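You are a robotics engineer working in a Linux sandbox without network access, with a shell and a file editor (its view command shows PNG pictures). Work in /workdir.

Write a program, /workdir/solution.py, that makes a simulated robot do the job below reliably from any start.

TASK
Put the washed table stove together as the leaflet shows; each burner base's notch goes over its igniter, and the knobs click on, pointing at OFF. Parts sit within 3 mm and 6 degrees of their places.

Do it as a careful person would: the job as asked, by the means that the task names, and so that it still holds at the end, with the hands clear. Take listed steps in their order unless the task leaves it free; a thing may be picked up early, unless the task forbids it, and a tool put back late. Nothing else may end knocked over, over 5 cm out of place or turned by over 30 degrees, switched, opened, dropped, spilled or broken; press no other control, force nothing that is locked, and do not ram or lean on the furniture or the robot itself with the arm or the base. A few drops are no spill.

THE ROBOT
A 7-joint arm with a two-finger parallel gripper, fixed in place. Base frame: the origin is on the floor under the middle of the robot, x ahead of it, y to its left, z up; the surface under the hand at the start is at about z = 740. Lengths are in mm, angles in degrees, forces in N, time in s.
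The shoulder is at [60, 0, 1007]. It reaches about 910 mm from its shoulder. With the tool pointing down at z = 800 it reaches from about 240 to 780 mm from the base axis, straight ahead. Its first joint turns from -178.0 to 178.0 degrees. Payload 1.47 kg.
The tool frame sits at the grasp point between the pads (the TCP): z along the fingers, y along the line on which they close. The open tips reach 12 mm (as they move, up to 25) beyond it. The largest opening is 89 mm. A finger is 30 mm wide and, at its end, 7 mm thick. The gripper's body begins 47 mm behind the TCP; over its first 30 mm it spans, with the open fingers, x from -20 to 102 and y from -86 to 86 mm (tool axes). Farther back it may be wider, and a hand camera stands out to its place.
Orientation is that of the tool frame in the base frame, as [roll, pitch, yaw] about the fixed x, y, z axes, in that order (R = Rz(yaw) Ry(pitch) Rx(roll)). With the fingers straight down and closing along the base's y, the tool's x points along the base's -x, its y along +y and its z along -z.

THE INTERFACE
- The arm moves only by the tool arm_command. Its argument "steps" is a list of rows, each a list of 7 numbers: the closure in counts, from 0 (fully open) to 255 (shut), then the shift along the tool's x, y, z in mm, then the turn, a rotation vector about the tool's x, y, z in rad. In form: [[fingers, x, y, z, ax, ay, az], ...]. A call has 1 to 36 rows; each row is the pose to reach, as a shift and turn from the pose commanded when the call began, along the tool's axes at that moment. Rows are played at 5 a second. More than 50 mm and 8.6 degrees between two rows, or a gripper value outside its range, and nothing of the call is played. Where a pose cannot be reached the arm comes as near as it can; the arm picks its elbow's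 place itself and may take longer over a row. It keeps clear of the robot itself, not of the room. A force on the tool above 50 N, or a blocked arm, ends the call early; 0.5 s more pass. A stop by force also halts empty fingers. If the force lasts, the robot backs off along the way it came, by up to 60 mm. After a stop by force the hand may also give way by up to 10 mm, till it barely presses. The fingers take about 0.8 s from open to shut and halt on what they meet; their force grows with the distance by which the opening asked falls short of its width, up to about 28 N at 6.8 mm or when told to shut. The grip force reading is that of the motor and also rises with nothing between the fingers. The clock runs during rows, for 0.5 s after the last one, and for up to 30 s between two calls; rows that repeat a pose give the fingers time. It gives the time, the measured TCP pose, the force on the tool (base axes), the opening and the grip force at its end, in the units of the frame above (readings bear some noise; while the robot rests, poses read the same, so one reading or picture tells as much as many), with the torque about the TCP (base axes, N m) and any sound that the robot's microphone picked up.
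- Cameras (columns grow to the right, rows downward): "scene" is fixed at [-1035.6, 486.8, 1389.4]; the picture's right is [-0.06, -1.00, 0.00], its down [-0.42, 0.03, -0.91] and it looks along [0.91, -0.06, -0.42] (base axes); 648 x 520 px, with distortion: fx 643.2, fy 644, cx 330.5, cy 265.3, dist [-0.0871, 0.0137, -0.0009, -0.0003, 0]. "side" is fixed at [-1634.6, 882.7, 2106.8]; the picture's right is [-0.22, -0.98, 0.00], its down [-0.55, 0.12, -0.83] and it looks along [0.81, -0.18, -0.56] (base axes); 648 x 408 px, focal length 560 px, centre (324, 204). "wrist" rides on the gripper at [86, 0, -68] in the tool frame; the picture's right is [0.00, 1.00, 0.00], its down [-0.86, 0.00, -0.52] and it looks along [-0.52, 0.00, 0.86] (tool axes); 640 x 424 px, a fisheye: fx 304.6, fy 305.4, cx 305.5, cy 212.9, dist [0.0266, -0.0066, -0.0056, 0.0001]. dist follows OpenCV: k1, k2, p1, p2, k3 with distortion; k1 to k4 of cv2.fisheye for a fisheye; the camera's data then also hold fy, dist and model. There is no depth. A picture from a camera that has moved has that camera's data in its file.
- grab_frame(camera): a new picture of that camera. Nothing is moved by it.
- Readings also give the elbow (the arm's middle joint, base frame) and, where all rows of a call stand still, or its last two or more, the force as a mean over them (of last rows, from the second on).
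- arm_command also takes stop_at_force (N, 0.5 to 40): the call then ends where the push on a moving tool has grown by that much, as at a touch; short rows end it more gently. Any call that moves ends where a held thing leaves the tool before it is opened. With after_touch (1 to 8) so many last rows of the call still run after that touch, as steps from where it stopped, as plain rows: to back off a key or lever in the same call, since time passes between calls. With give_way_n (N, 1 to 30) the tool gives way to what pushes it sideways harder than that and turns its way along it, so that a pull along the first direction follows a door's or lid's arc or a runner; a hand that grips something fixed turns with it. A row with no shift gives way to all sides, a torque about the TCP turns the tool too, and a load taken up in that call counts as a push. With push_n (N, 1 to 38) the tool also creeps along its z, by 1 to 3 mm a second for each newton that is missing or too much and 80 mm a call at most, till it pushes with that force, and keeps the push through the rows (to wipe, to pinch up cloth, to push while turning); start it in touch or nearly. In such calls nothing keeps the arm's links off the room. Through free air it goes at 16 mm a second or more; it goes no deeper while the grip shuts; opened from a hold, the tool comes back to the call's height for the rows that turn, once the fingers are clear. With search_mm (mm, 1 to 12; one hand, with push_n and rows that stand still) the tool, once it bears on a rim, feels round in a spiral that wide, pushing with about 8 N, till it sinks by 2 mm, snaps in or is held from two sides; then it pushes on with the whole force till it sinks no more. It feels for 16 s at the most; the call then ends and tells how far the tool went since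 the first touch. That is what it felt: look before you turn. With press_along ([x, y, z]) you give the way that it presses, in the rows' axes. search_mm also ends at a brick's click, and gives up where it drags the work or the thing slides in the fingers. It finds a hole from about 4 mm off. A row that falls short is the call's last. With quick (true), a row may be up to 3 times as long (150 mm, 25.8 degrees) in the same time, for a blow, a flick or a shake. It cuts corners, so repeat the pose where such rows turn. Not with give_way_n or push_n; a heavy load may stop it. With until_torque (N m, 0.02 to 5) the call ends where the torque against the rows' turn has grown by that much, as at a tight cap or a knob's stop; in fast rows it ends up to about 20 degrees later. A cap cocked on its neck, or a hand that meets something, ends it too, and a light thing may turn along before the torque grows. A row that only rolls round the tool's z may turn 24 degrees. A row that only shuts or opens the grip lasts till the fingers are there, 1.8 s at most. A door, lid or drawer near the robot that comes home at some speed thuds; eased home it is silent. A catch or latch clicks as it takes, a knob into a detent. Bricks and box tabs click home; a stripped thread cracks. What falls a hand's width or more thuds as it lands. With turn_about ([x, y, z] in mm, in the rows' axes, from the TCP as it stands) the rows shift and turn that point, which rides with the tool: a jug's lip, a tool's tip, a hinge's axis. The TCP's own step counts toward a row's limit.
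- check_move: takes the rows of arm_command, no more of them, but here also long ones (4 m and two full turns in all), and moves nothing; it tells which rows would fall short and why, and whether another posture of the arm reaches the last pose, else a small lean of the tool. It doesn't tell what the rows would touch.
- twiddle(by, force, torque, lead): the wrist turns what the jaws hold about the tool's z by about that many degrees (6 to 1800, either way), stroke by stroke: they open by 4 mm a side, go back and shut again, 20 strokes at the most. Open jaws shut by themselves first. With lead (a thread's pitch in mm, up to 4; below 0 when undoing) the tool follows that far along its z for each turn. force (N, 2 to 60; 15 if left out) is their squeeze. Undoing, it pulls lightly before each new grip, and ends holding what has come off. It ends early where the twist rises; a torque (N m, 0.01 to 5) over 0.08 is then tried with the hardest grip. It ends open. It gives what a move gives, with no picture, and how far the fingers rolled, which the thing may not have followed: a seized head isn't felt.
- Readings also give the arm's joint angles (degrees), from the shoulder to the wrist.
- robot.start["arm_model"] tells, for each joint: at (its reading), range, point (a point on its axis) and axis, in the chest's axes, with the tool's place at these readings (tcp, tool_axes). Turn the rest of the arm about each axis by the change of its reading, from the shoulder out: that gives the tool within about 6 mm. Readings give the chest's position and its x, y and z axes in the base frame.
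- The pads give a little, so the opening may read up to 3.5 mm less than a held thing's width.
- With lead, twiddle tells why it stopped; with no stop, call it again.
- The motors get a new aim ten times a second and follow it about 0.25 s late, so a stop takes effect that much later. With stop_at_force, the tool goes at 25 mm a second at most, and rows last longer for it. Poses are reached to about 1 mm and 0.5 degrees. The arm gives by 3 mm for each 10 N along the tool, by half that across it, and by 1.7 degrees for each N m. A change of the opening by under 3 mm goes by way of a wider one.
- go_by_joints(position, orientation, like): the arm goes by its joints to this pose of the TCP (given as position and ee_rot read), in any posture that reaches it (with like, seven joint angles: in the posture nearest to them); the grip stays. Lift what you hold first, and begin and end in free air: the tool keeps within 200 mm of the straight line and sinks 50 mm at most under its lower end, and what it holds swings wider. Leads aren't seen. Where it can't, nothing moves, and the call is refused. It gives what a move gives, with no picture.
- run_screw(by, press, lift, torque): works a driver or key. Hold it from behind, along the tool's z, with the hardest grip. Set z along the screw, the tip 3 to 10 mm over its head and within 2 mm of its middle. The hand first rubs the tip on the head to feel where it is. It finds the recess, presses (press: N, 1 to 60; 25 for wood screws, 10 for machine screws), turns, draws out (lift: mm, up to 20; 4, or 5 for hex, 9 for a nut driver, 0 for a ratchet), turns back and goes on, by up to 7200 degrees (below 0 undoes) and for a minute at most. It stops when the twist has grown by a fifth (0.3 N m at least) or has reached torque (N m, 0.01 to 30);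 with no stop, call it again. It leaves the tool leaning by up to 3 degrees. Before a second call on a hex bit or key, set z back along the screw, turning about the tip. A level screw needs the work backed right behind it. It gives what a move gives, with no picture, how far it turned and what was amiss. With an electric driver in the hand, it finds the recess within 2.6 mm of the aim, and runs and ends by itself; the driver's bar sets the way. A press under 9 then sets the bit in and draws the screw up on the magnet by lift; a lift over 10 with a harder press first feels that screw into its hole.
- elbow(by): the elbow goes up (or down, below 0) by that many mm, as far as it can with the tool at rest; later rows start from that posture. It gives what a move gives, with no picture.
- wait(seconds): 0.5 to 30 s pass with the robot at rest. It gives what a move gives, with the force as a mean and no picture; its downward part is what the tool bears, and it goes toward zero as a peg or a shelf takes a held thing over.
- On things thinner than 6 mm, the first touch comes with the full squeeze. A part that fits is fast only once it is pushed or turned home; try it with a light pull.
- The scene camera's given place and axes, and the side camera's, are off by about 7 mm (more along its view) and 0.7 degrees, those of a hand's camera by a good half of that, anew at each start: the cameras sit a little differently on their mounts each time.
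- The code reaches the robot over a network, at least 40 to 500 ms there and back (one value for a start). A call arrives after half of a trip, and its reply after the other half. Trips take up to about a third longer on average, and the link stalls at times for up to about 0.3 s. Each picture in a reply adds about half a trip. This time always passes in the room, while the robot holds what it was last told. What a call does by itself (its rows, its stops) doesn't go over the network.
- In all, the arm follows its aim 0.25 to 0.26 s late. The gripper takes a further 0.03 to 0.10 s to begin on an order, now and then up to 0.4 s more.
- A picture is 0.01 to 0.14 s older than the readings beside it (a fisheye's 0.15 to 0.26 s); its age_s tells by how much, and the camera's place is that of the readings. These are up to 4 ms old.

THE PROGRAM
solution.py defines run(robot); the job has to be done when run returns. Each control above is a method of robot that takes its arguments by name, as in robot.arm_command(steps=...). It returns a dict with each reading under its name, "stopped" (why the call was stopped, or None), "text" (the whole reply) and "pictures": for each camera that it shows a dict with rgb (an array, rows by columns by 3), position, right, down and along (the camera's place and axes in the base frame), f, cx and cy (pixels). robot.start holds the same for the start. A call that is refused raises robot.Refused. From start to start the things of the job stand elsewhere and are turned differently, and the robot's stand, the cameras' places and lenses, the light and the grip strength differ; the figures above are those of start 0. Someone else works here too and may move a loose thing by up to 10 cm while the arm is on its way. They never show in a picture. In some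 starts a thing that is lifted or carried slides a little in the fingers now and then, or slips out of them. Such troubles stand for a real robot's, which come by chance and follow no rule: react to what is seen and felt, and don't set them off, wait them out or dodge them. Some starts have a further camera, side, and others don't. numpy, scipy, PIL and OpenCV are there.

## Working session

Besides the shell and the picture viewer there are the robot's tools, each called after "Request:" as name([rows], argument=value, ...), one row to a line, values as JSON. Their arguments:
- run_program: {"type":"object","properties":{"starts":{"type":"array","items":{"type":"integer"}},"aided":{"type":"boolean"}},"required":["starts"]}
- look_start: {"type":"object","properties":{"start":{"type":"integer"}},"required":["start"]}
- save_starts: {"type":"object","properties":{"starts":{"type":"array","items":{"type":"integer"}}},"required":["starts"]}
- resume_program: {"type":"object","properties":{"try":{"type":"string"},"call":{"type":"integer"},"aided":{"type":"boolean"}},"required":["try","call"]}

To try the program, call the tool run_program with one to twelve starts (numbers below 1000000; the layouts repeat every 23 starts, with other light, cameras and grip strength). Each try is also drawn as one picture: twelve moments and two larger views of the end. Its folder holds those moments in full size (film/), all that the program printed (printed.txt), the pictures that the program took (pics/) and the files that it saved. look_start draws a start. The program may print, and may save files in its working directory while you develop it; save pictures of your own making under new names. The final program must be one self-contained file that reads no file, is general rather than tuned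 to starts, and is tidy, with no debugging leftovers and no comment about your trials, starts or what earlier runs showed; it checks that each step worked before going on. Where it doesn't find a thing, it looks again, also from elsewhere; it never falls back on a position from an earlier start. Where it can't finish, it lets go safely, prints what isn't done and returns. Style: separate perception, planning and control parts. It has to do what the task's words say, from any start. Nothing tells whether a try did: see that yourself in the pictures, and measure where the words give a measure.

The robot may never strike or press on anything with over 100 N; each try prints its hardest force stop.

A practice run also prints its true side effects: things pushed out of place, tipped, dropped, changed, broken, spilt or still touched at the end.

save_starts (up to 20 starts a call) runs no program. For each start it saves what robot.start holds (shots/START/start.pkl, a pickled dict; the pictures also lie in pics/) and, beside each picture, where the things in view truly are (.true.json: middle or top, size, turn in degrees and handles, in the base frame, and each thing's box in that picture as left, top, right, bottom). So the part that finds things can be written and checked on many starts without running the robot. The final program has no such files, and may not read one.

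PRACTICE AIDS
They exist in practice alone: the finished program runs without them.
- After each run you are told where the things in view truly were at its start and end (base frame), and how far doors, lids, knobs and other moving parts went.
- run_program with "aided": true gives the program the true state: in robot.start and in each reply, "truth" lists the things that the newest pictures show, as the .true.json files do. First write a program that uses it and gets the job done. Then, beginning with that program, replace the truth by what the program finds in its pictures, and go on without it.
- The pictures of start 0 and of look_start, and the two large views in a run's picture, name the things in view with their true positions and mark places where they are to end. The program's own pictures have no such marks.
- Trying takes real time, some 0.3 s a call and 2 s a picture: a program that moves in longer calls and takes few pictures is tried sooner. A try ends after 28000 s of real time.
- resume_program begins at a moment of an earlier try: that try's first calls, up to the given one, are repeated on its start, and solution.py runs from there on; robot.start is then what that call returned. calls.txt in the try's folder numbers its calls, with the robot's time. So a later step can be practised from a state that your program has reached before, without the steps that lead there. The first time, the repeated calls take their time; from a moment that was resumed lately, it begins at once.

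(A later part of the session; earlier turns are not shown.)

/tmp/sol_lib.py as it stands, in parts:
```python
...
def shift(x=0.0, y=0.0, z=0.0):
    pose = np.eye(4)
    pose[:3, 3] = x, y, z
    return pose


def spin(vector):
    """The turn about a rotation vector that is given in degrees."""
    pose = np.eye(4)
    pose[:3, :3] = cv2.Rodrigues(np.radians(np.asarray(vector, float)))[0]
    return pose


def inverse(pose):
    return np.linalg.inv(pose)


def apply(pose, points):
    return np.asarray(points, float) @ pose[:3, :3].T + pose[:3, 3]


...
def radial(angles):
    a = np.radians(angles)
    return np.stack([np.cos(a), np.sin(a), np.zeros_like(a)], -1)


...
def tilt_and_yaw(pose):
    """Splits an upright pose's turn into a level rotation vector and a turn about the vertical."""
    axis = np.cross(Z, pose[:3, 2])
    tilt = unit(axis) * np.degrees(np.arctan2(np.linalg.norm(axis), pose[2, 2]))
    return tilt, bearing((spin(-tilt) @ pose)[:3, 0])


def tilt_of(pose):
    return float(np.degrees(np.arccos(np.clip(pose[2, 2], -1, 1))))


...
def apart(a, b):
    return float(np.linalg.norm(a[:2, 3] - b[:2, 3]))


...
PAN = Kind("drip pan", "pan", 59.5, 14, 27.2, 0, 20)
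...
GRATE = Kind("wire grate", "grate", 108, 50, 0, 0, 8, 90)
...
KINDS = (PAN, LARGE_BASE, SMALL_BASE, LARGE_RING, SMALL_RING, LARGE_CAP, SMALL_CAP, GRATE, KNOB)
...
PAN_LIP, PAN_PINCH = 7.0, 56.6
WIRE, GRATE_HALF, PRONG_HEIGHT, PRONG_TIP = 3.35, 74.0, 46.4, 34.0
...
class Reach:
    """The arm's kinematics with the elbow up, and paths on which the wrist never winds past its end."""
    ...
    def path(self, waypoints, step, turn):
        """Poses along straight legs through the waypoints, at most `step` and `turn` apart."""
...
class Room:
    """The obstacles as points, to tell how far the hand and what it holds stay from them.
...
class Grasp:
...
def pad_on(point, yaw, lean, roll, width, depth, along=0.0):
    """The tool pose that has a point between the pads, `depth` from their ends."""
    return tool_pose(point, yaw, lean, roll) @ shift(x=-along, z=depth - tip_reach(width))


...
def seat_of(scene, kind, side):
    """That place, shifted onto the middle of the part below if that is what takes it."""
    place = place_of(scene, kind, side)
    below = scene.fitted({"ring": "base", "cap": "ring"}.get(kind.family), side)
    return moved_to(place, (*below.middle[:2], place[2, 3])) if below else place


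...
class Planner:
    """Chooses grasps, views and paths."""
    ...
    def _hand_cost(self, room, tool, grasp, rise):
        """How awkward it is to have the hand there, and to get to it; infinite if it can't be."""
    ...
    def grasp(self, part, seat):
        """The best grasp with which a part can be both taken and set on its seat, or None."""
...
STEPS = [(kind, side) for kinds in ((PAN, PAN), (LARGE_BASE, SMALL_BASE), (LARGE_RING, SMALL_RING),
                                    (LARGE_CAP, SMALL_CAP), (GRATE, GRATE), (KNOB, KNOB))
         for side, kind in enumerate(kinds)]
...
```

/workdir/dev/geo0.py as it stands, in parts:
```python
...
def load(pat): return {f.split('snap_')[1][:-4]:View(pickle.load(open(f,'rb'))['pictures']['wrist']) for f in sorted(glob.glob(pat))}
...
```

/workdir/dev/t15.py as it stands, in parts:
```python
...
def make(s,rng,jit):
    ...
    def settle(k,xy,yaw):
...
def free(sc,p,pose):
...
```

```bash
cd /workdir; cat src/d_control.py src/e_job.py | tail -n +421; cat dev/t15.py
```

```text
    def take(self, part, grasp):
        arm = self.arm
        goal = part.pose @ grasp.hand
        self.planner.tried.append(goal)
        arm.follow([backed(goal, self.planner.APPROACH), backed(goal, 26)], step=12, rest=0)
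        if arm.probe(goal, 5, 3.5) and (inverse(goal) @ arm.tool)[2, 3] < -2.5:
            raise Trouble("the fingers met something")
        arm.grip(0)
        log(' shut', arm.opening, (inverse(goal) @ arm.tool)[:3, 3], arm.force) #DBG
        if abs(arm.opening - grasp.width) > 3.2:
            arm.grip(max(grasp.opening, arm.opening + 6))
            raise Trouble("the fingers did not close on it")
        view = self.look()
        self.hold = Hold(part, grasp, hand_after_closing(part.kind, view, inverse(part.pose) @ view.tool), arm.opening)
        arm.follow([raised(arm.aim, part.kind.lead_in + 12)], step=8, rest=0)
        self.check_hold()

    def is_holding(self):
        return self.hold is not None and self.arm.opening > 1.2 and abs(self.arm.opening - self.hold.width) < 3

    def check_hold(self):
        if not self.is_holding():
            raise Trouble("it has slipped out")

    def review_hold(self):
        self.check_hold()
        self.hold.hand = hand_after_carrying(self.hold.part.kind, self.look(), self.hold.hand)

    # ---- setting it down ---------------------------------------------------------------

    def height_over(self, seat):
        self.check_hold()
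        return (inverse(seat) @ self.arm.tool @ inverse(self.hold.hand))[2, 3]

    def ease_in(self, seat):
        """Works a part that has stopped on a rim down onto its seat; tells whether it got there."""
        arm = self.arm
        # A pan that lies on a rim tilts in the fingers, so only its miss to the side tells of that.
        miss = seat[:3, 3] - (arm.tool @ inverse(self.hold.hand))[:3, 3]
        if self.hold.part.kind is PAN and np.linalg.norm(miss[:2]) > 1.5:
            arm.probe(shift(*(0.7 * miss[:2]), 0.3) @ arm.aim, 5, 0.6)
            arm.wiggle_in(1.2, 3)
        for radius in (1.5, 1.5, 2.5):
            if self.height_over(seat) > 1.4:
                arm.wiggle_in(radius, 3)
                log(' wiggled', (inverse(seat) @ arm.tool @ inverse(self.hold.hand))[:3, 3]) #DBG
        if self.height_over(seat) > 2.2:
            arm.feel_in(4, 9)
        return self.height_over(seat) < 2.2

    def click_on(self, seat, snaps):
        """Pushes a knob onto its stem; it is on if it has clicked, or if it resists a light pull."""
        arm = self.arm
        if self.height_over(seat) > 3:
            arm.wiggle_in(1.2, 3)
            log(' wiggled', (inverse(seat) @ arm.tool @ inverse(self.hold.hand))[:3, 3], dev_sound(arm)) #DBG
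        if arm.snaps == snaps:
            arm.feel_in(3.5, 18)
        if arm.snaps > snaps:
            return True
        return self.height_over(seat) < 2.2 and arm.probe(raised(arm.aim, 5), 5, 0.5)

    def lower_onto(self, seat):
        """Lowers the held part by touch; tells whether it is home."""
        arm, kind = self.arm, self.hold.part.kind
        goal, snaps = seat @ self.hold.hand, arm.snaps
        arm.follow([raised(goal, kind.lead_in + 4)], step=8, rest=0)
        arm.probe(raised(goal, -3), 3, 1.1)
        log(' down', (inverse(seat) @ arm.tool @ inverse(self.hold.hand))[:3, 3], arm.force, dev_sound(arm)) #DBG
        return self.click_on(seat, snaps) if kind is KNOB else self.ease_in(seat)

    def centre(self, place):
        """Slides a seated part, and with it those below, to the middle of the play that they have."""
        arm = self.arm
        off = place[:3, 3] - (arm.aim @ inverse(self.hold.hand))[:3, 3]
        if np.linalg.norm(off[:2]) > 0.7:
            arm.probe(shift(off[0], off[1], 0.3) @ arm.aim, 6, 0.6)
            log(' centred', off) #DBG

    def let_go(self):
        arm, hold = self.arm, self.hold
        hold.part.pose = arm.tool @ inverse(hold.hand)
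        self.hold = None
        arm.grip(hold.grasp.opening)
        arm.follow([backed(arm.aim, self.planner.APPROACH)], step=10, rest=2)

    def set_down(self, side):
        """Carries the held part to its seat and leaves it there; tells whether it was felt to be home."""
        arm, scene, hold = self.arm, self.scene, self.hold
        kind = hold.part.kind
        seat = self.planner.landing(kind, seat_of(scene, kind, side), hold.grasp, hold.grasp.hand, Room(scene, hold.part))[1]
        if seat is None:
            raise Trouble("there is no room to set it down")
        hover = kind.lead_in + 15
        self.travel(raised(seat @ hold.hand, hover))
        for again in (True, True, False):
            self.review_hold()
            home = self.lower_onto(seat)
            if home or not again:
                break
            arm.follow([raised(arm.aim, hover - self.height_over(seat))], step=5, rest=2)
        if home and kind.family in ("base", "ring", "cap"):
            self.centre(place_of(scene, kind, side))
        self.let_go()
        return home

    # ---- checking ----------------------------------------------------------------------

    def inspect(self, part, side, views):
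        """Views a part that should be in its place, from more sides if need be; tells whether it is."""
        kind, place = part.kind, place_of(self.scene, part.kind, side)
        yaw = tilt_and_yaw(self.arm.aim @ TOOL_DOWN)[1]
        more = (self.look_down_on(part.middle, 125 + 0.8 * kind.radius, yaw + turn, aslant)
                for turn, aslant in ((0, False), (60, True), (-60, True), (120, True), (-120, False)))
        good = []
        for view in itertools.chain(views, more):
            if view and fit_placed(part, place, [view]).support > 0.55:
                good.append(view)
                if len(good) >= 2:
                    fit = fit_placed(part, place, good)
                    part.pose = fit.pose
                    log(' check', is_seated(kind, fit.pose, place), (inverse(place) @ fit.pose)[:3, 3], tilt_of(fit.pose), wrap(tilt_and_yaw(inverse(place) @ fit.pose)[1], kind.period or 1e-3), fit.support, dev_err(Part(kind, fit.pose))) #DBG
                    if is_seated(kind, fit.pose, place):
                        return True
                    if len(good) >= 3:
                        break
        return False

    def audit(self):
        """Looks over the parts that lie on top; those that are out of place count as loose again."""
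        scene = self.scene
        for side in (0, 1):
            stack = [scene.fitted(family, side) for family in ("cap", "ring", "base", "pan")]
            for part in filter(None, (next(filter(None, stack), None), scene.fitted("grate", side))):
                log('-- audit', part.kind.name, side) #DBG
                if not self.inspect(part, side, []):
                    print(f"On looking again, {name_of(part.kind, side)} is not in its place.")
                    part.side = None

    # ---- getting out of trouble --------------------------------------------------------

    def put_back(self):
        """Sets the held part down where it came from, or else on whatever is below it."""
        arm, hold = self.arm, self.hold
        origin = hold.part.pose @ hold.hand
        try:
            if apart(arm.aim, origin) > 6:
                arm.follow([raised(arm.aim, 20)], step=8)
                self.travel(raised(origin, 30))
            arm.probe(raised(origin, -3), 4, 2)
        except Trouble:
            with suppress(Trouble):
                arm.probe(raised(arm.aim, self.scene.table - (arm.aim @ inverse(hold.hand))[2, 3]), 4, 3)
        self.let_go()

    def seek_fallen(self):
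        """Looks for a part that has slipped out, below the hand and back where it was taken."""
        arm, hold = self.arm, self.hold
        here, origin = arm.tool @ inverse(hold.hand), hold.part.pose
        log(' lost at', apply(inverse(self.scene.stove), here[:3, 3]), 'from', apply(inverse(self.scene.stove), origin[:3, 3])) #DBG
        self.hold = None
        arm.grip(hold.grasp.opening)
        self.back_off()
        self.scene.parts.remove(hold.part)
        for pose in [here, origin] if apart(here, origin) > 80 else [origin]:
            self.search_round(hold.part.kind, np.r_[pose[:2, 3], self.scene.table + 20])

    def free_hand(self):
        """Leaves the hand empty and clear of things."""
        with suppress(Trouble):
            if self.hold:
                self.arm.grip(0)
                if self.is_holding():
                    self.put_back()
                else:
                    self.seek_fallen()
        self.back_off()

    def withdraw(self):
        arm = self.arm
        self.free_hand()
        point = self.scene.at(0, -40, 170)
        try:
            self.travel(tool_pose(point, arm.reach.azimuth(point) + np.clip(arm.reach.wind(arm.aim), -90, 90)), FULL_OPENING)
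        except Trouble:
            with suppress(Trouble):
                arm.follow([raised(arm.aim, max(0.0, point[2] - arm.aim[2, 3]))])

    # ---- the steps ---------------------------------------------------------------------

    def begin(self):
        for _ in range(3):
            self.scene = Scene(self.find_stove())
            self.planner = Planner(self.arm.reach, self.scene)
            views = self.measure_stove()
            if views:
                views += filter(None, [self.survey(spot, 330) for spot in self.SURVEY])
                self.scene.leaflet = find_leaflet(self.scene, views)
                return
        raise Stuck("the stove could not be measured")

    def put(self, kind, side):
        part, view = self.locate(kind, side)
        self.take(part, self.approach(part, side, view))
        self.missed.clear()
        home = self.set_down(side)
        seated = self.inspect(part, side, [self.look()])
        # A knob that has clicked is fast, and must not be pulled off for another try.
        done = home if kind is KNOB else seated
        if done:
            part.side = side
        # A pan sits as flat beside its burner as round it, so there the stove is checked as well.
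        if (kind is PAN or not seated) and self.check_stove():
            self.audit()
        if not done:
            raise Trouble("it is not seated")

    def steps_left(self):
        return [(kind, side) for kind, side in STEPS if not (self.scene and self.scene.fitted(kind.family, side))]

    def assemble(self):
        attempts = Counter()
        while self.steps_left():
            step = self.steps_left()[0]
            attempts[step] += 1
            if attempts[step] > self.ATTEMPTS:
                raise Stuck(f"{name_of(*step)} could not be put in place")
            log('==', step[0].name, step[1], self.arm.reading['time_s'], len(self.scene.parts)) #DBG
            try:
                self.put(*step)
                if not self.steps_left():
                    self.check_stove()
                    self.audit()
            except Trouble as trouble:
                print(f"Trouble with {name_of(*step)}: {trouble}.")
                log(' TROUBLE', trouble) #DBG
                self.free_hand()


def run(robot):
    job = Job(robot)
    try:
        job.begin()
        job.assemble()
    except Stuck as reason:
        print(f"Giving up: {reason}.")
    if job.scene:
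        job.withdraw()
    left = job.steps_left()
    print("Not done: " + ", ".join(name_of(*step) for step in left) + "." if left else "The stove is put together.")
from lib import *
from t14 import truth
# dry run of all planning on true and perturbed layouts
def make(s,rng,jit):
    T=truth(s); st=[t for t in T if t['name']=='table stove'][0]
    sc=Scene(level_pose((*st['centre'][:2],806),st['yaw'])@shift(y=19.5))
    B={}
    for t in T:
        if 'board' in t['name']: B[t['name'][0]]=level_pose(t['centre'],t['yaw'])
    I=inverse(sc.stove); yb=apply(I,next(iter(B.values()))[:3,3])[1] if B else -24
    B.setdefault('l',sc.stove@shift(-355,yb,-62)); B.setdefault('s',sc.stove@shift(355,yb,-62))
    g=grid(np.arange(-131,131.1,3),np.arange(-161,161.1,3),4).reshape(-1,3); pts=np.vstack([apply(b,g) for b in B.values()])
    def settle(k,xy,yaw):
        # rest on table, board or its edge
        foot=74 if k is GRATE else 0.75*k.radius if k is PAN else k.radius
        for b in B.values():
            l=apply(inverse(b),(*xy,744)); o=np.abs(l[:2])-(131,161); d=o.max()
            if d<0 and (k is not GRATE or d<-25 or True): return level_pose((*xy,748),yaw)
            if d<foot:
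                ax=int(o.argmax()); out=b[:3,ax]*np.sign(l[ax]); a=np.degrees(np.arctan2(8,d+foot))
                return shift(*xy,740+foot*np.sin(np.radians(a)))@spin(np.cross(Z,out)*a)@spin(Z*yaw)
        return level_pose((*xy,740),yaw)
    for t in T:
        if t['name'] in KN:
            k=KN[t['name']]; yaw=t['yaw']+{'base':-90,'knob':90}.get(k.family,0)
            if jit and k.family in('base','knob'): yaw=rng.uniform(0,360)
            sc.parts.append(Part(k,settle(k,t['centre'][:2],yaw)))
    L=pickle.load(open('/workdir/dev/layouts.pkl','rb'))[s]; lf=[t for t in L.values() if 'leaflet' in t['name']]
    c,y=(lf[0]['centre'][:2],lf[0]['yaw']) if lf else {0:((536,663),-39),5:((596,589),-43),14:((634,587),-46)}[s]
    sc.leaflet=level_pose((*c,740),y)@shift(y=-96.5)
    return sc,pts,settle
def free(sc,p,pose):
    l=apply(inverse(sc.stove),pose[:3,3]); r=p.kind.radius
    if l[1]-min(r,40)<-232 or abs(l[0])>520 or l[1]>230: return False
    c=apply(pose,CLOUDS[p.kind])
    if sc.over_stove(c,8).any(): return False
    lc=apply(inverse(sc.stove),c)
    lc=apply(inverse(sc.leaflet),c)
    if ((np.abs(lc[:,0])<225)&(lc[:,1]>-15)).any(): return False
    return all(apart(pose,q.pose)>(r if p.kind is not GRATE else 95)+(q.kind.radius if q.kind is not GRATE else 95)+6 for q in sc.loose if q is not p)
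_route=Planner.route; LOW=[]
def route(self,a,b,o,load=None):
    w=_route(self,a,b,o,load)
    if w:
        R=Room(self.scene); m=min(R.leaflet_gap(q,o) for q in self.reach.path([a]+w,15,10))
        if m<4: LOW.append('path%.0f'%m)
    return w
Planner.route=route
def dry(s,seed):
    LOW.clear()
    rng=np.random.default_rng(seed*100+s); sc,pts,settle=make(s,rng,seed>0)
    S=pickle.load(open(f'/workdir/shots/{s}/start.pkl','rb')); P=Planner(Reach(S),sc); bad=[]
    at=tool_pose(sc.at(0,-40,170),P.reach.azimuth(sc.at(0,-40)))
    for k,side in STEPS:
        seat=seat_of(sc,k,side); c=[p for p in sc.loose if p.kind is k]; p=min(c,key=lambda p:apart(p.pose,seat)); moved=False
        if seed and rng.random()<0.5:
            for _ in range(40):
                pose=settle(k,(p.pose[:3,3]+radial(rng.uniform(0,360))*rng.uniform(20,100))[:2],tilt_and_yaw(p.pose)[1])
                if free(sc,p,pose): p.pose=pose; moved=True; break
        def fail(w):
            l=apply(inverse(sc.stove),p.pose[:3,3]); bad.append('%s:%s%d%s(%.0f,%.0f t%.0f r%.0f)'%(w,k.family,side,'*'*moved,l[0],l[1],tilt_of(p.pose),np.linalg.norm((p.pose[:3,3]-P.reach.shoulder)[:2])))
            pickle.dump((s,sc,p,side,at),open('/tmp/fail_%d_%d_%s%d.pkl'%(s,seed,k.family,side),'wb'))
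        sc.boards=pts[(np.abs(pts-p.middle)[:,:2]<90).all(1)]
        g=P.grasp(p,seat); land=seat
        v=P.overhead(p.middle,130+0.8*k.radius,tilt_and_yaw(p.pose@g.hand@TOOL_DOWN)[1] if g else None)
        if v is None: fail('view')
        elif P.route(at,v,89) is None: fail('toview')
        else: at=v
        if g is None: fail('GRASP')
        else:
            m=min(Room(sc,p).leaflet_gap(backed(p.pose@g.hand,b),g.opening) for b in (0,20,40))
            if m<6: fail('margin%.0f'%m)
            if P.route(at,backed(p.pose@g.hand,40),89) is None: fail('toapp')
            land=P.landing(k,seat,g,g.hand,Room(sc,p))[1]
            if P.route(raised(p.pose@g.hand,k.lead_in+12),raised(land@g.hand,k.lead_in+15),g.width,(p,inverse(g.hand))) is None: fail('CARRY')
            at=backed(land@g.hand,40)
        p.side=side; p.pose=land
        v=P.overhead(p.middle,125+0.8*k.radius,tilt_and_yaw(at@TOOL_DOWN)[1])
        if v is None or P.route(at,v,89) is None: fail('insp')
        else: at=v
    return bad+LOW
if __name__=='__main__':
    for seed in map(int,sys.argv[2:]):
        for s in range(int(sys.argv[1]),23,2):
            t0=time.time(); b=dry(s,seed)
            if b: print(seed,s,'%.0fs'%(time.time()-t0),' '.join(b),flush=True)
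```

```bash
cd /workdir/dev; nproc; cat lib.py; sed -i 's/or l\[1\]>230: return False/or l[1]>270: return False/' t15.py; (timeout 550 python3 t15.py 0 1 2 > /tmp/b0.txt 2>&1 &) ; timeout 550 python3 t15.py 1 1 2 > /tmp/b1.txt 2>&1; sleep 5; cat /tmp/b0.txt /tmp/b1.txt
```

```text
2
import sys,os; sys.path.insert(0,'/workdir'); os.environ['OMP_NUM_THREADS']='1'
import glob,pickle,time,importlib.util
_src=''.join(l for f in sorted(glob.glob('/workdir/src/[a-z]_*.py')) for l in open(f) if not l.rstrip().endswith('#DBG'))
open('/tmp/sol_lib.py','w').write(_src) if not os.path.exists('/tmp/sol_lib.py') or open('/tmp/sol_lib.py').read()!=_src else None
sys.path.insert(0,'/tmp')
from sol_lib import *
np.set_printoptions(suppress=True,linewidth=200,precision=2)
def loadv(run,n,mount=None):
    d=pickle.load(open(f'{run}/v{n:03d}.pkl','rb')); v=View(d['pic'],d['tool'],d.get('reading'),d['opening'],d['mount'] if mount is None else mount); v.truth=d['truth']; v.n=n; v.extra=d; return v
def loadrun(run):
    c=pickle.load(open(run+'/cal.pkl','rb')); V=[loadv(run,n,c['mount']) for n in c['n']]
    T={}
    for v in V:
        for t in v.truth or []: T[(t['name'],tuple(t['centre']))]=t
    return c['stove'],V,list(T.values())
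def tile(ims,cols,out):
    h=max(i.shape[0] for i in ims); w=max(i.shape[1] for i in ims)
    ims=[np.pad(np.clip(i,0,255).astype(np.uint8),((0,h-i.shape[0]),(0,w-i.shape[1]),(0,0))) for i in ims]
    while len(ims)%cols: ims.append(ims[0]*0)
    cv2.imwrite(out,np.vstack([np.hstack(ims[i:i+cols]) for i in range(0,len(ims),cols)])[...,::-1])
KN={k.name:k for k in KINDS}
def overlay(v,kind,pose,size=420,margin=1.25,dots=True):
    S=placed(outline_of(kind)(apply(inverse(pose),v.eye)),pose); px=v.project(S[:,:3])
    c=(px.min(0)+px.max(0))/2; h=max((px.max(0)-px.min(0)).max()/2*margin,30); k=size/2/h
    M=np.array([[k,0,size/2-k*c[0]],[0,k,size/2-k*c[1]]]); im=cv2.warpAffine(v.image,M,(size,size),flags=cv2.INTER_CUBIC).clip(0,255).astype(np.uint8)
    off,_,seen,found=match_edges(v,S,1.5)
    if dots:
      for p,s,f,o in zip(px@M[:,:2].T+M[:,2],seen,found,off):
        cv2.circle(im,tuple(np.round(p*16).astype(int)),20,(0,0,255) if not s else (0,255,0) if f and abs(o)<1 else (255,0,0),-1,cv2.LINE_AA,4)
    cv2.putText(im,str(v.n),(4,16),0,0.55,(255,0,255),2); return im
def scene_of(run):
    l=[x for x in open(run+'/log.txt') if ' stove [' in x][0]; n=int(l.split()[0][1:]); a=l.replace('[',' ').replace(']',' ').split()
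    st=level_pose([float(x) for x in a[2:5]],float(a[5])-90)
    return Scene(st,white_balance(st,[loadv(run,k) for k in range(max(1,n-5),n+1)]))
1 8 25s GRASP:grate1*(426,206 t3 r893)
1 20 17s margin-4:cap1*(281,238 t0 r801) path3
2 2 22s GRASP:cap0*(-332,185 t9 r844)
2 4 14s GRASP:ring1*(162,-187 t0 r312)
```

```bash
cd /workdir; cat dev/x_lean.py; cat dev/hook.py; ls; ls -t tries 2>/dev/null | head -30
```

```text
def run(robot):
    job = Job(robot); job.begin(); arm, scene = job.arm, job.scene
    kind = SMALL_CAP
    part, view = job.locate(kind, 1); g0 = job.approach(part, 1, view)
    yaw = tilt_and_yaw(part.pose @ g0.hand @ TOOL_DOWN)[1]
    for along, low in ((9, 2.5), (6, 4)):
        for up, back in ((0, 0), (2, 0), (2, 2), (3.5, 1), (3.5, 3), (5, 2), (6.5, 2)):
            slant = np.radians(28); high = kind.height
            depth = ((high - low) / 2 - (15 - along) * np.sin(slant)) / np.cos(slant)
            hand = pad_on(Z * (low + high) / 2, 0, 28, 0, 2 * kind.radius, depth, -along)
            goal = shift(*(-back * radial(yaw) + up * Z)) @ level_pose(part.pose[:3, 3], yaw) @ hand
            job.travel(backed(goal, 40), 2 * kind.radius + 14)
            job.look(); before = dev_err(part)
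            arm.follow([backed(goal, 26)], step=12, rest=0)
            touched = arm.probe(goal, 5, 3.5); at = (inverse(goal) @ arm.tool)[:3, 3]
            arm.grip(0); width = arm.opening
            arm.grip(2 * kind.radius + 14); arm.follow([backed(goal, 40)], step=12)
            job.look()
            print('along', along, 'low', low, 'up', up, 'back', back, 'touched', touched, at.round(1), 'width', width, before, '->', dev_err(part))
            t = [t for t in _TRUTH[0] if t['name'] == kind.name][0]
            if abs(width - 2 * kind.radius) > 3.2:
                if np.linalg.norm(part.middle[:2] - t['centre'][:2]) > 15: part.pose[:2, 3] = t['centre'][:2]
                break
    job.withdraw()

import pickle as _pk, time as _tm
np.set_printoptions(suppress=True,linewidth=200,precision=2)
_N=[0]; _TRUTH=[None]
def dev_save(v,pic):
    v.n=_N[0]; _pk.dump(dict(pic=pic,tool=v.tool,reading=v.reading,opening=v.opening,mount=v.mount.copy(),truth=_TRUTH[0]),open('v%03d.pkl'%_N[0],'wb')); _N[0]+=1; return v
class _Spy:
    def __init__(s,r): s._r=r
    def __getattr__(s,k): return getattr(s._r,k)
    def grab_frame(s,**k):
        r=s._r.grab_frame(**k); _TRUTH[0]=r.get('truth'); return r
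_oinit=Arm.__init__
Arm.__init__=lambda s,r:_oinit(s,_Spy(r))
_LOG=open('log.txt','w')
def log(*a):
    def f(x):
        if isinstance(x,(float,np.floating)): return '%.2f'%x
        if isinstance(x,(np.ndarray,list,tuple)):
            try: return '['+' '.join('%.1f'%v if abs(v)>=1 else '%.2f'%v for v in np.ravel(x))+']'
            except Exception: return str(x)
        return str(x)
    _LOG.write('v%d '%(_N[0]-1)+' '.join(f(x) for x in a)+'\n'); _LOG.flush()
def dev_err(p):
    c=[t for t in _TRUTH[0] or [] if t['name']==p.kind.name]
    if not c: return 't%.1f'%tilt_of(p.pose)
    t=min(c,key=lambda t:np.linalg.norm(p.middle-t['centre'])); d=p.middle-t['centre']
    dy=wrap(tilt_and_yaw(p.pose)[1]-t['yaw']+{'base':90,'knob':-90}.get(p.kind.family,0),p.kind.period or 1e-3)
    return 'err(%.1f %.1f %.1f y%.0f t%.1f/%d)'%(*d,dy,tilt_of(p.pose),t['tilt'])
def dev_rel(tool,hand,fit):
    a=inverse(hand); b=inverse(tool)@fit.pose
    return 'rel(%.2f %.2f %.2f | %.1f %.1f %.1f s%.2f v%.2f)'%(*(b[:3,3]-a[:3,3]),*turn_vector(b@inverse(a)),fit.support,fit.seen)
def dev_sound(arm):
    r=arm.reading; return str({k:v for k,v in r.items() if k=='heard' and not k.startswith(('stopped','joints allow')) and k not in ('mean force','time_s','position','ee_rot','wrist_force','torque','grip_width','grasp_force','joint angles','elbow','chest position','chest axes','text','pictures','truth') and v})
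_CALLS=open('texts.txt','w')
_oplay=Arm._play
def _dplay(self,poses,**o):
    _oplay(self,poses,**o); r=self.reading
    _CALLS.write('v%d rows %d %s | %s\n'%(_N[0]-1,len(poses),o,' | '.join(l for l in r['text'].split('\n') if not l.startswith(('chest','joints allow','elbow','truth')))[:1100])); _CALLS.flush()
Arm._play=_dplay
_FITS=[]
def _rec(name):
    f=globals()[name]
    def g(*a,**k):
        r=f(*a,**k)
        import sys as _s
        if _s._getframe(1).f_code.co_name not in ('spot_parts',):
            vs=a[2] if name=='fit_part' else [a[1]]
            _FITS.append((name,a[0].name,[v.n for v in vs],a[1] if name=='fit_part' else a[2],r.pose)); _pk.dump(_FITS,open('fits.pkl','wb'))
        return r
    globals()[name]=g
_rec('fit_part'); _rec('fit_held')

Arm.force=property(lambda s: np.array(s.reading.get("mean force") or s.reading["wrist_force"], float))

_MOV=[]
_ocall=Arm._call
def _dcall(self,control,aim=None,**k):
    before=self.aim.copy(); _ocall(self,control,aim,**k); r=self.reading
    _MOV.append((before,aim,self.tool,self.aim.copy(),r['stopped'],'out of reach' in r['text'],{a:(b if a!='steps' else len(b)) for a,b in k.items()})); _pk.dump(_MOV,open('moves.pkl','wb'))
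Arm._call=_dcall

_ograsp=Planner.grasp
_G=[0]
def _dgrasp(self,part,seat):
    r=_ograsp(self,part,seat)
    if r is None:
        sc=self.scene
        _pk.dump(dict(stove=sc.stove,leaflet=sc.leaflet,boards=sc.boards,parts=[(p.kind.name,p.pose,p.support,p.side,p is part) for p in sc.parts],seat=seat,tried=self.tried),open('nograsp%03d.pkl'%(_N[0]-1),'wb'))
        log(' NOGRASP',part.kind.name,part.pose[:3,3],[(p.kind.name,np.round(p.pose[:3,3]).tolist(),round(float(p.support),2)) for p in sc.loose if p is not part and apart(p.pose,part.pose)<130].__repr__())
    return r
Planner.grasp=_dgrasp
_olocate=Job.locate
def _dlocate(self,kind,side):
    log(' known',[(np.round(p.pose[:3,3]).tolist(),round(float(p.support),2)) for p in self.scene.loose if p.kind is kind].__repr__())
    return _olocate(self,kind,side)
Job.locate=_dlocate
dev
pics
runs
shots
solution.py
src
src_bak_0006
src_bak_0245
start0
tab.py
```

```bash
cd /workdir; ls -t runs | head -40; ls runs | wc -l; d=$(ls -td runs/*448* | tail -1); echo $d; ls $d; cat $d/printed.txt; tail -50 $d/calls.txt | head -5
```

```text
040_start457
039_start457
038_start450
037_start457
036_start457
036_start459
036_start458
036_start449
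036_start456
036_start454
036_start450
036_start452
036_start453
036_start455
036_start451
035_start448
035_start444
035_start441
035_start440
035_start446
035_start443
035_start445
035_start447
035_start438
035_start442
035_start439
035_start437
034_start307
034_start422
034_start315
034_start407
033_start307
032_start315
032_start310
032_start307
032_start311
032_start309
032_start317
032_start313
032_start308
158
runs/035_start448
calls.txt
film
film.png
pics
printed.txt
solution.py
Trouble with the left large burner base: it was not seen again where it had been.
Trouble with the right small flame ring: the arm was stopped in row 9: the held thing left the tool; the commanded pose is now the measured one.
Giving up: the right small flame ring was not found.
Not done: the right small flame ring, the left large burner cap, the right small burner cap, the left wire grate, the right wire grate, the left gas knob, the right gas knob.
208 490.6 s grab_frame
209 497.1 s arm_command
210 497.4 s grab_frame
211 503.1 s arm_command
212 503.4 s grab_frame
```

View /workdir/runs/035_start448/film.png

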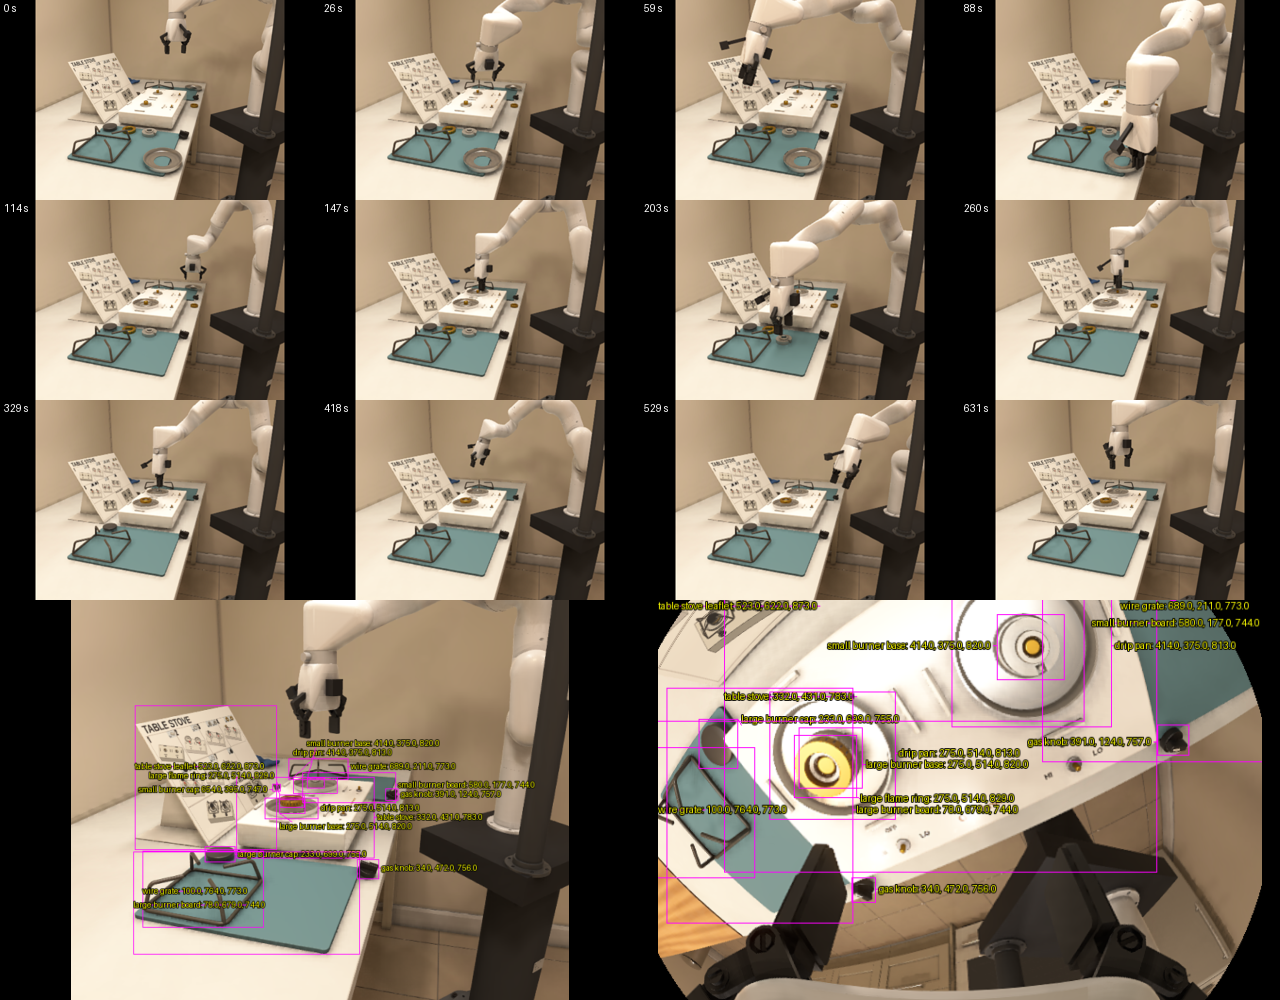

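```bash
cd /workdir; d=runs/035_start448; ls $d/pics | head -100 | tr '\n' ' '; ls $d/film; sed -n 100,150p $d/calls.txt
```

```text
000_scene.json 000_scene.png 000_side.json 000_side.png 000_wrist.json 000_wrist.png 003_wrist.json 003_wrist.png 006_wrist.json 006_wrist.png 009_wrist.json 009_wrist.png 011_wrist.json 011_wrist.png 014_wrist.json 014_wrist.png 016_wrist.json 016_wrist.png 019_wrist.json 019_wrist.png 022_wrist.json 022_wrist.png 026_wrist.json 026_wrist.png 029_wrist.json 029_wrist.png 032_wrist.json 032_wrist.png 035_wrist.json 035_wrist.png 038_wrist.json 038_wrist.png 041_wrist.json 041_wrist.png 046_wrist.json 046_wrist.png 050_wrist.json 050_wrist.png 056_wrist.json 056_wrist.png 059_wrist.json 059_wrist.png 061_wrist.json 061_wrist.png 064_wrist.json 064_wrist.png 067_wrist.json 067_wrist.png 071_wrist.json 071_wrist.png 075_wrist.json 075_wrist.png 083_wrist.json 083_wrist.png 085_wrist.json 085_wrist.png 088_wrist.json 088_wrist.png 090_wrist.json 090_wrist.png 095_wrist.json 095_wrist.png 100_wrist.json 100_wrist.png 102_wrist.json 102_wrist.png 104_wrist.json 104_wrist.png 107_wrist.json 107_wrist.png 109_wrist.json 109_wrist.png 112_wrist.json 112_wrist.png 116_wrist.json 116_wrist.png 120_wrist.json 120_wrist.png 125_wrist.json 125_wrist.png 128_wrist.json 128_wrist.png 130_wrist.json 130_wrist.png 135_wrist.json 135_wrist.png 139_wrist.json 139_wrist.png 143_wrist.json 143_wrist.png 148_wrist.json 148_wrist.png 150_wrist.json 150_wrist.png 153_wrist.json 153_wrist.png 155_wrist.json 155_wrist.png 159_wrist.json 159_wrist.png 00_0s.png
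01_26s.png
02_59s.png
03_88s.png
04_114s.png
05_147s.png
06_203s.png
07_260s.png
08_329s.png
09_418s.png
10_529s.png
11_631s.png
100 226.8 s arm_command
101 227.0 s grab_frame
102 232.6 s arm_command
103 232.8 s grab_frame
104 240.7 s arm_command
105 244.0 s arm_command
106 245.2 s elbow
107 245.4 s grab_frame
108 246.9 s arm_command
109 249.5 s arm_command
110 251.4 s arm_command
111 251.6 s grab_frame
112 253.3 s arm_command
113 259.6 s arm_command
114 259.8 s grab_frame
115 261.3 s arm_command
116 266.1 s arm_command
117 267.8 s arm_command
118 269.8 s arm_command
119 270.0 s grab_frame
120 272.2 s arm_command
121 272.4 s grab_frame
122 276.6 s arm_command
123 276.9 s grab_frame
124 283.0 s arm_command
125 283.3 s grab_frame
126 284.8 s arm_command
127 287.4 s arm_command
128 289.2 s arm_command
129 289.4 s grab_frame
130 290.9 s arm_command
131 294.2 s arm_command
132 294.4 s grab_frame
133 295.7 s arm_command
134 298.9 s arm_command
135 300.5 s arm_command
136 302.4 s arm_command
137 302.6 s grab_frame
138 304.6 s arm_command
139 304.8 s grab_frame
140 310.1 s arm_command
141 310.5 s grab_frame
142 318.3 s arm_command
143 318.5 s grab_frame
144 320.0 s arm_command
145 322.6 s arm_command
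146 324.2 s arm_command
147 324.4 s grab_frame
148 325.9 s arm_command
149 328.5 s arm_command
150 329.8 s arm_command
```

```bash
cd /workdir/dev; cp -r ../src ../src_bak_v3; ls ../runs/03[7-9]* ../runs/040* | grep -E "nograsp|runs" ; cat ../runs/036_start457/printed.txt; cat > t50.py <<'EOF'
from lib import *
import sol_lib
def ug(width, low, high, yaws, plays, leans=(0, 10, -10, 20, -20, 28, -28, 36, 44)):
    for yaw, lean, play in itertools.product(yaws, leans, plays):
        along, slant = -np.clip(lean / 3, -AL, AL), np.radians(abs(lean))
        depth = ((high - low) / 2 - (15 - abs(along)) * np.sin(slant)) / np.cos(slant)
        hand = pad_on(Z * (low + high) / 2, yaw, lean, 0, width, depth, along)
        g=Grasp(hand, width, play, 0.08 * abs(lean) + 0.1 * (plays[0] - play)); g.lean=lean; g.depth=depth; g.yaw=yaw
        yield g
sol_lib.upright_grasps=ug
for f in sorted(glob.glob('/tmp/fail_*.pkl'),key=os.path.getmtime)[-6:]:
    s,sc,p,side,at=pickle.load(open(f,'rb'))
    K={k.name:k for k in KINDS}
    for q in sc.parts: q.kind=K[q.kind.name]
    S=pickle.load(open(f'/workdir/shots/{s}/start.pkl','rb')); P=Planner(Reach(S),sc)
    for AL in (6,9,11):
        t0=time.time(); g=P.grasp(p,seat_of(sc,p.kind,side))
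        print(f,AL,g and (getattr(g,'lean',None),getattr(g,'depth',None),g.play),'%.1fs'%(time.time()-t0))
EOF
python3 t50.py
```

```text
../runs/037_start457:
../runs/038_start450:
../runs/039_start457:
../runs/040_start457:
Trouble with the right small burner cap: the fingers did not close on it.
Trouble with the right small burner cap: no grasp is in reach and clear.
Trouble with the right small burner cap: no grasp is in reach and clear.
Trouble with the right small burner cap: no grasp is in reach and clear.
Trouble with the right small burner cap: no grasp is in reach and clear.
Giving up: the right small burner cap was not found.
Not done: the right small burner cap, the left wire grate, the right wire grate, the left gas knob, the right gas knob.
/tmp/fail_8_1_grate1.pkl 6 None 2.8s
/tmp/fail_8_1_grate1.pkl 9 None 2.8s
/tmp/fail_8_1_grate1.pkl 11 None 2.8s
/tmp/fail_20_1_cap1.pkl 6 (36, np.float64(-0.35854286454929984), 14) 3.6s
/tmp/fail_20_1_cap1.pkl 9 (36, np.float64(1.821084719466783), 14) 4.5s
/tmp/fail_20_1_cap1.pkl 11 (28, np.float64(2.649830140696816), 14) 4.8s
/tmp/fail_2_2_cap0.pkl 6 (44, np.float64(-1.740381018180272), 14) 9.0s
/tmp/fail_2_2_cap0.pkl 9 (44, np.float64(1.15668530624095), 14) 9.2s
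/tmp/fail_2_2_cap0.pkl 11 (44, np.float64(3.0880628558550978), 14) 9.2s
/tmp/fail_4_2_ring1.pkl 6 None 2.2s
/tmp/fail_4_2_ring1.pkl 9 None 2.2s
/tmp/fail_4_2_ring1.pkl 11 None 2.3s
/tmp/fail_20_2_base1.pkl 6 (44, np.float64(-1.6013646590786046), 14) 2.7s
/tmp/fail_20_2_base1.pkl 9 None 2.6s
/tmp/fail_20_2_base1.pkl 11 None 2.5s
/tmp/fail_20_2_cap1.pkl 6 (-28, np.float64(0.8774653684918868), 14) 4.5s
/tmp/fail_20_2_cap1.pkl 9 (36, np.float64(1.821084719466783), 14) 3.9s
/tmp/fail_20_2_cap1.pkl 11 (36, np.float64(3.274169775477505), 14) 3.9s
```

```bash
cd /workdir/dev; cat > t51.py <<'EOF'
# grasp feasibility for displaced parts only; saves the cases that have no grasp
from t15 import *
def go(s,seed):
    rng=np.random.default_rng(seed*100+s); sc,pts,settle=make(s,rng,True)
    S=pickle.load(open(f'/workdir/shots/{s}/start.pkl','rb')); P=Planner(Reach(S),sc); n=0
    for k,side in STEPS:
        seat=seat_of(sc,k,side); p=min([p for p in sc.loose if p.kind is k],key=lambda p:apart(p.pose,seat)); p0=p.pose
        for rep in range(2):
            p.pose=p0
            for _ in range(40):
                pose=settle(k,(p0[:3,3]+radial(rng.uniform(0,360))*rng.uniform(30,100))[:2],tilt_and_yaw(p0)[1])
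                if free(sc,p,pose): p.pose=pose; break
            else: continue
            n+=1; sc.boards=pts[(np.abs(pts-p.middle)[:,:2]<90).all(1)]
            if P.grasp(p,seat) is None:
                l=apply(inverse(sc.stove),p.pose[:3,3]); print(s,seed,k.name,side,'(%.0f,%.0f t%.0f r%.0f)'%(l[0],l[1],tilt_of(p.pose),np.linalg.norm((p.pose[:3,3]-P.reach.shoulder)[:2])),flush=True)
                pickle.dump((s,sc,p,side,None),open('/tmp/ng/%d_%d_%s%d_%d.pkl'%(s,seed,k.family,side,rep),'wb'))
        p.side=side; p.pose=seat
    return n
os.makedirs('/tmp/ng',exist_ok=True); N=0
for seed in map(int,sys.argv[2:]):
    for s in range(int(sys.argv[1]),23,2): N+=go(s,seed)
print('moves',N)
EOF
(timeout 570 python3 t51.py 0 11 12 13 > /tmp/b0.txt 2>&1 &) ; timeout 570 python3 t51.py 1 11 12 13 > /tmp/b1.txt 2>&1; sleep 8; cat /tmp/b0.txt /tmp/b1.txt
```

```text
0 11 wire grate 0 (-488,38 t6 r854)
2 11 small flame ring 1 (243,268 t0 r766)
2 11 large burner cap 0 (-311,167 t14 r817)
2 11 wire grate 0 (-427,137 t0 r869)
14 11 wire grate 1 (448,163 t5 r849)
20 11 small burner cap 1 (345,260 t0 r844)
22 11 drip pan 0 (-512,-94 t6 r771)
0 12 drip pan 0 (-494,-154 t9 r749)
0 12 drip pan 0 (-510,-141 t7 r770)
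0 12 large burner cap 0 (-289,145 t11 r801)
2 12 wire grate 0 (-400,150 t0 r860)
8 12 wire grate 1 (519,174 t4 r918)
22 12 drip pan 0 (-487,-93 t10 r750)
22 12 gas knob 1 (144,-192 t0 r275)
4 13 large burner cap 0 (-295,152 t10 r800)
8 13 small burner cap 1 (283,143 t16 r773)
8 13 wire grate 1 (489,196 t3 r919)
8 13 wire grate 1 (493,126 t6 r864)
7 11 large burner cap 0 (-324,166 t0 r829)
7 11 wire grate 0 (-396,137 t6 r852)
15 11 gas knob 0 (-144,-188 t0 r268)
21 11 drip pan 0 (-486,-32 t10 r771)
21 11 wire grate 0 (-485,134 t0 r888)
3 12 large burner cap 0 (-192,134 t0 r732)
3 12 wire grate 0 (-488,62 t6 r861)
3 12 wire grate 0 (-445,118 t0 r869)
7 12 wire grate 0 (-468,73 t0 r857)
11 12 small burner cap 1 (261,268 t0 r798)
21 12 large burner cap 0 (-278,222 t0 r846)
21 12 wire grate 0 (-359,161 t6 r834)
3 13 wire grate 0 (-475,73 t0 r859)
11 13 small flame ring 1 (192,-177 t0 r349)
21 13 drip pan 0 (-498,-42 t8 r774)
```

```bash
cd /workdir/dev; cat > t52.py <<'EOF'
from lib import *
import sol_lib
def ug(width, low, high, yaws, plays, leans=(0, 10, -10, 20, -20, 28, -28, 36, 44)):
    for yaw, lean, play in itertools.product(yaws, leans, plays):
        along, slant = -np.clip(lean / 3.5, -11, 11), np.radians(abs(lean))
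        depth = ((high - low) / 2 - (15 - abs(along)) * np.sin(slant)) / np.cos(slant)
        hand = pad_on(Z * (low + high) / 2, yaw, lean, 0, width, depth, along)
        g=Grasp(hand, width, play, 0.08 * abs(lean) + 0.1 * (plays[0] - play)); g.d=(yaw,lean,play)
        yield g
sol_lib.upright_grasps=ug
og=sol_lib.grasps_for
def gf(kind):
    yaws = np.arange(0, 360, 10.0); out=[]
    if kind is PAN:
        pinches = list(ug(5, PAN_LIP, kind.height, (90, -90), (10,), (0, 8, -8,16,-16)))
        for yaw in yaws:
            for pinch in pinches:
                g=Grasp(spin(Z * yaw) @ shift(PAN_PINCH) @ pinch.hand, pinch.width, pinch.play, 3 * pinch.cost); g.d=(yaw,pinch.d); out.append(g)
        return out
    if kind is GRATE:
        for yaw, turn, lean, roll in itertools.product((45, 135, 225, 315), (180, 0), (0, 10, -10, 20, -20,30,-30,40,-40),(0, 10, -10, 20, -20,30,-30)):
            g=Grasp(pad_on(radial(yaw) * 52 + PRONG_HEIGHT * Z, yaw + turn, lean, roll, 2 * WIRE, 20), 2 * WIRE, 16,0.06 * np.hypot(lean, roll) + (turn == 0)); g.d=(yaw,turn,lean,roll); out.append(g)
        return out
    return og(kind)
sol_lib.grasps_for=gf
for f in sorted(glob.glob('/tmp/ng/*.pkl'))[int(sys.argv[1])::2]:
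    s,sc,p,side,at=pickle.load(open(f,'rb'))
    K={k.name:k for k in KINDS}
    for q in sc.parts: q.kind=K[q.kind.name]
    S=pickle.load(open(f'/workdir/shots/{s}/start.pkl','rb')); P=Planner(Reach(S),sc)
    t0=time.time(); g=P.grasp(p,seat_of(sc,p.kind,side)); t1=time.time()-t0
    pick=''
    if g is None:
        room=Room(sc,p); rise=max(30.0, sc.top + 20 - p.pose[2, 3])
        pick=[g.d for g in gf(p.kind) if P._hand_cost(room,p.pose@g.hand,g,rise)<99]
        pick=(len(pick),pick[:3])
    l=apply(inverse(sc.stove),p.pose[:3,3])
    print(f[8:],'(%.0f,%.0f t%.0f r%.0f)'%(l[0],l[1],tilt_of(p.pose),np.linalg.norm((p.pose[:3,3]-P.reach.shoulder)[:2])),g and g.d,'%.1fs'%t1,pick,flush=True)
EOF
tail -qn1 /tmp/b0.txt /tmp/b1.txt; (python3 t52.py 0 > /tmp/c0.txt 2>&1 &); python3 t52.py 1 > /tmp/c1.txt 2>&1; sleep 15; cat /tmp/c0.txt /tmp/c1.txt | sed 's/np.float64//g' | sort -t_ -k3
```

```text
8 13 wire grate 1 (493,126 t6 r864)
21 13 drip pan 0 (-498,-42 t8 r774)
3_12_cap0_0.pkl (-192,134 t0 r732) None 4.8s (0, [])
2_11_cap0_0.pkl (-311,167 t14 r817) None 13.5s (0, [])
7_11_cap0_0.pkl (-324,166 t0 r829) None 9.1s (0, [])
21_12_cap0_1.pkl (-278,222 t0 r846) ((130.0), 36, 14) 11.0s 
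0_12_cap0_1.pkl (-289,145 t11 r801) ((140.0), 36, 14) 16.3s 
4_13_cap0_1.pkl (-295,152 t10 r800) ((150.0), 44, 8) 12.1s 
11_12_cap1_0.pkl (261,268 t0 r798) ((320.0), 44, 14) 5.9s 
20_11_cap1_0.pkl (345,260 t0 r844) ((210.0), 36, 14) 9.5s 
8_13_cap1_1.pkl (283,143 t16 r773) ((50.0), 36, 14) 8.3s 
7_11_grate0_0.pkl (-396,137 t6 r852) (315, 180, 30, 0) 8.0s 
21_11_grate0_0.pkl (-485,134 t0 r888) None 8.8s (5, [(315, 180, 40, 10), (315, 180, 40, -10), (315, 180, 40, 20)])
0_11_grate0_0.pkl (-488,38 t6 r854) (315, 180, 30, 0) 11.7s 
3_12_grate0_0.pkl (-488,62 t6 r861) (315, 180, 30, 0) 11.1s 
21_12_grate0_1.pkl (-359,161 t6 r834) (315, 180, 30, 0) 11.0s 
2_12_grate0_1.pkl (-400,150 t0 r860) (315, 180, 30, 0) 10.7s 
2_11_grate0_1.pkl (-427,137 t0 r869) (315, 180, 30, 0) 10.6s 
3_12_grate0_1.pkl (-445,118 t0 r869) (315, 180, 30, 0) 10.0s 
7_12_grate0_1.pkl (-468,73 t0 r857) (315, 180, 30, 0) 8.0s 
3_13_grate0_1.pkl (-475,73 t0 r859) (315, 180, 30, 0) 11.5s 
14_11_grate1_0.pkl (448,163 t5 r849) (45, 180, 30, 0) 3.5s 
8_13_grate1_0.pkl (489,196 t3 r919) None 9.7s (0, [])
8_13_grate1_1.pkl (493,126 t6 r864) (135, 180, 40, 0) 7.4s 
8_12_grate1_1.pkl (519,174 t4 r918) None 8.2s (0, [])
15_11_knob0_1.pkl (-144,-188 t0 r268) None 7.3s (22, [((10.0), -28, 8), ((50.0), 10, 14), ((50.0), 10, 8)])
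22_12_knob1_1.pkl (144,-192 t0 r275) None 5.5s (0, [])
22_12_pan0_0.pkl (-487,-93 t10 r750) ((330.0), (90, 16, 10)) 6.5s 
0_12_pan0_0.pkl (-494,-154 t9 r749) ((180.0), (90, 16, 10)) 6.4s 
22_11_pan0_0.pkl (-512,-94 t6 r771) ((180.0), (-90, 16, 10)) 6.7s 
21_11_pan0_1.pkl (-486,-32 t10 r771) None 10.8s (0, [])
21_13_pan0_1.pkl (-498,-42 t8 r774) ((30.0), (90, 16, 10)) 5.8s 
0_12_pan0_1.pkl (-510,-141 t7 r770) ((160.0), (90, 16, 10)) 5.7s 
11_13_ring1_0.pkl (192,-177 t0 r349) None 2.6s (0, [])
2_11_ring1_0.pkl (243,268 t0 r766) ((10.0), 44, 14) 5.1s 
```

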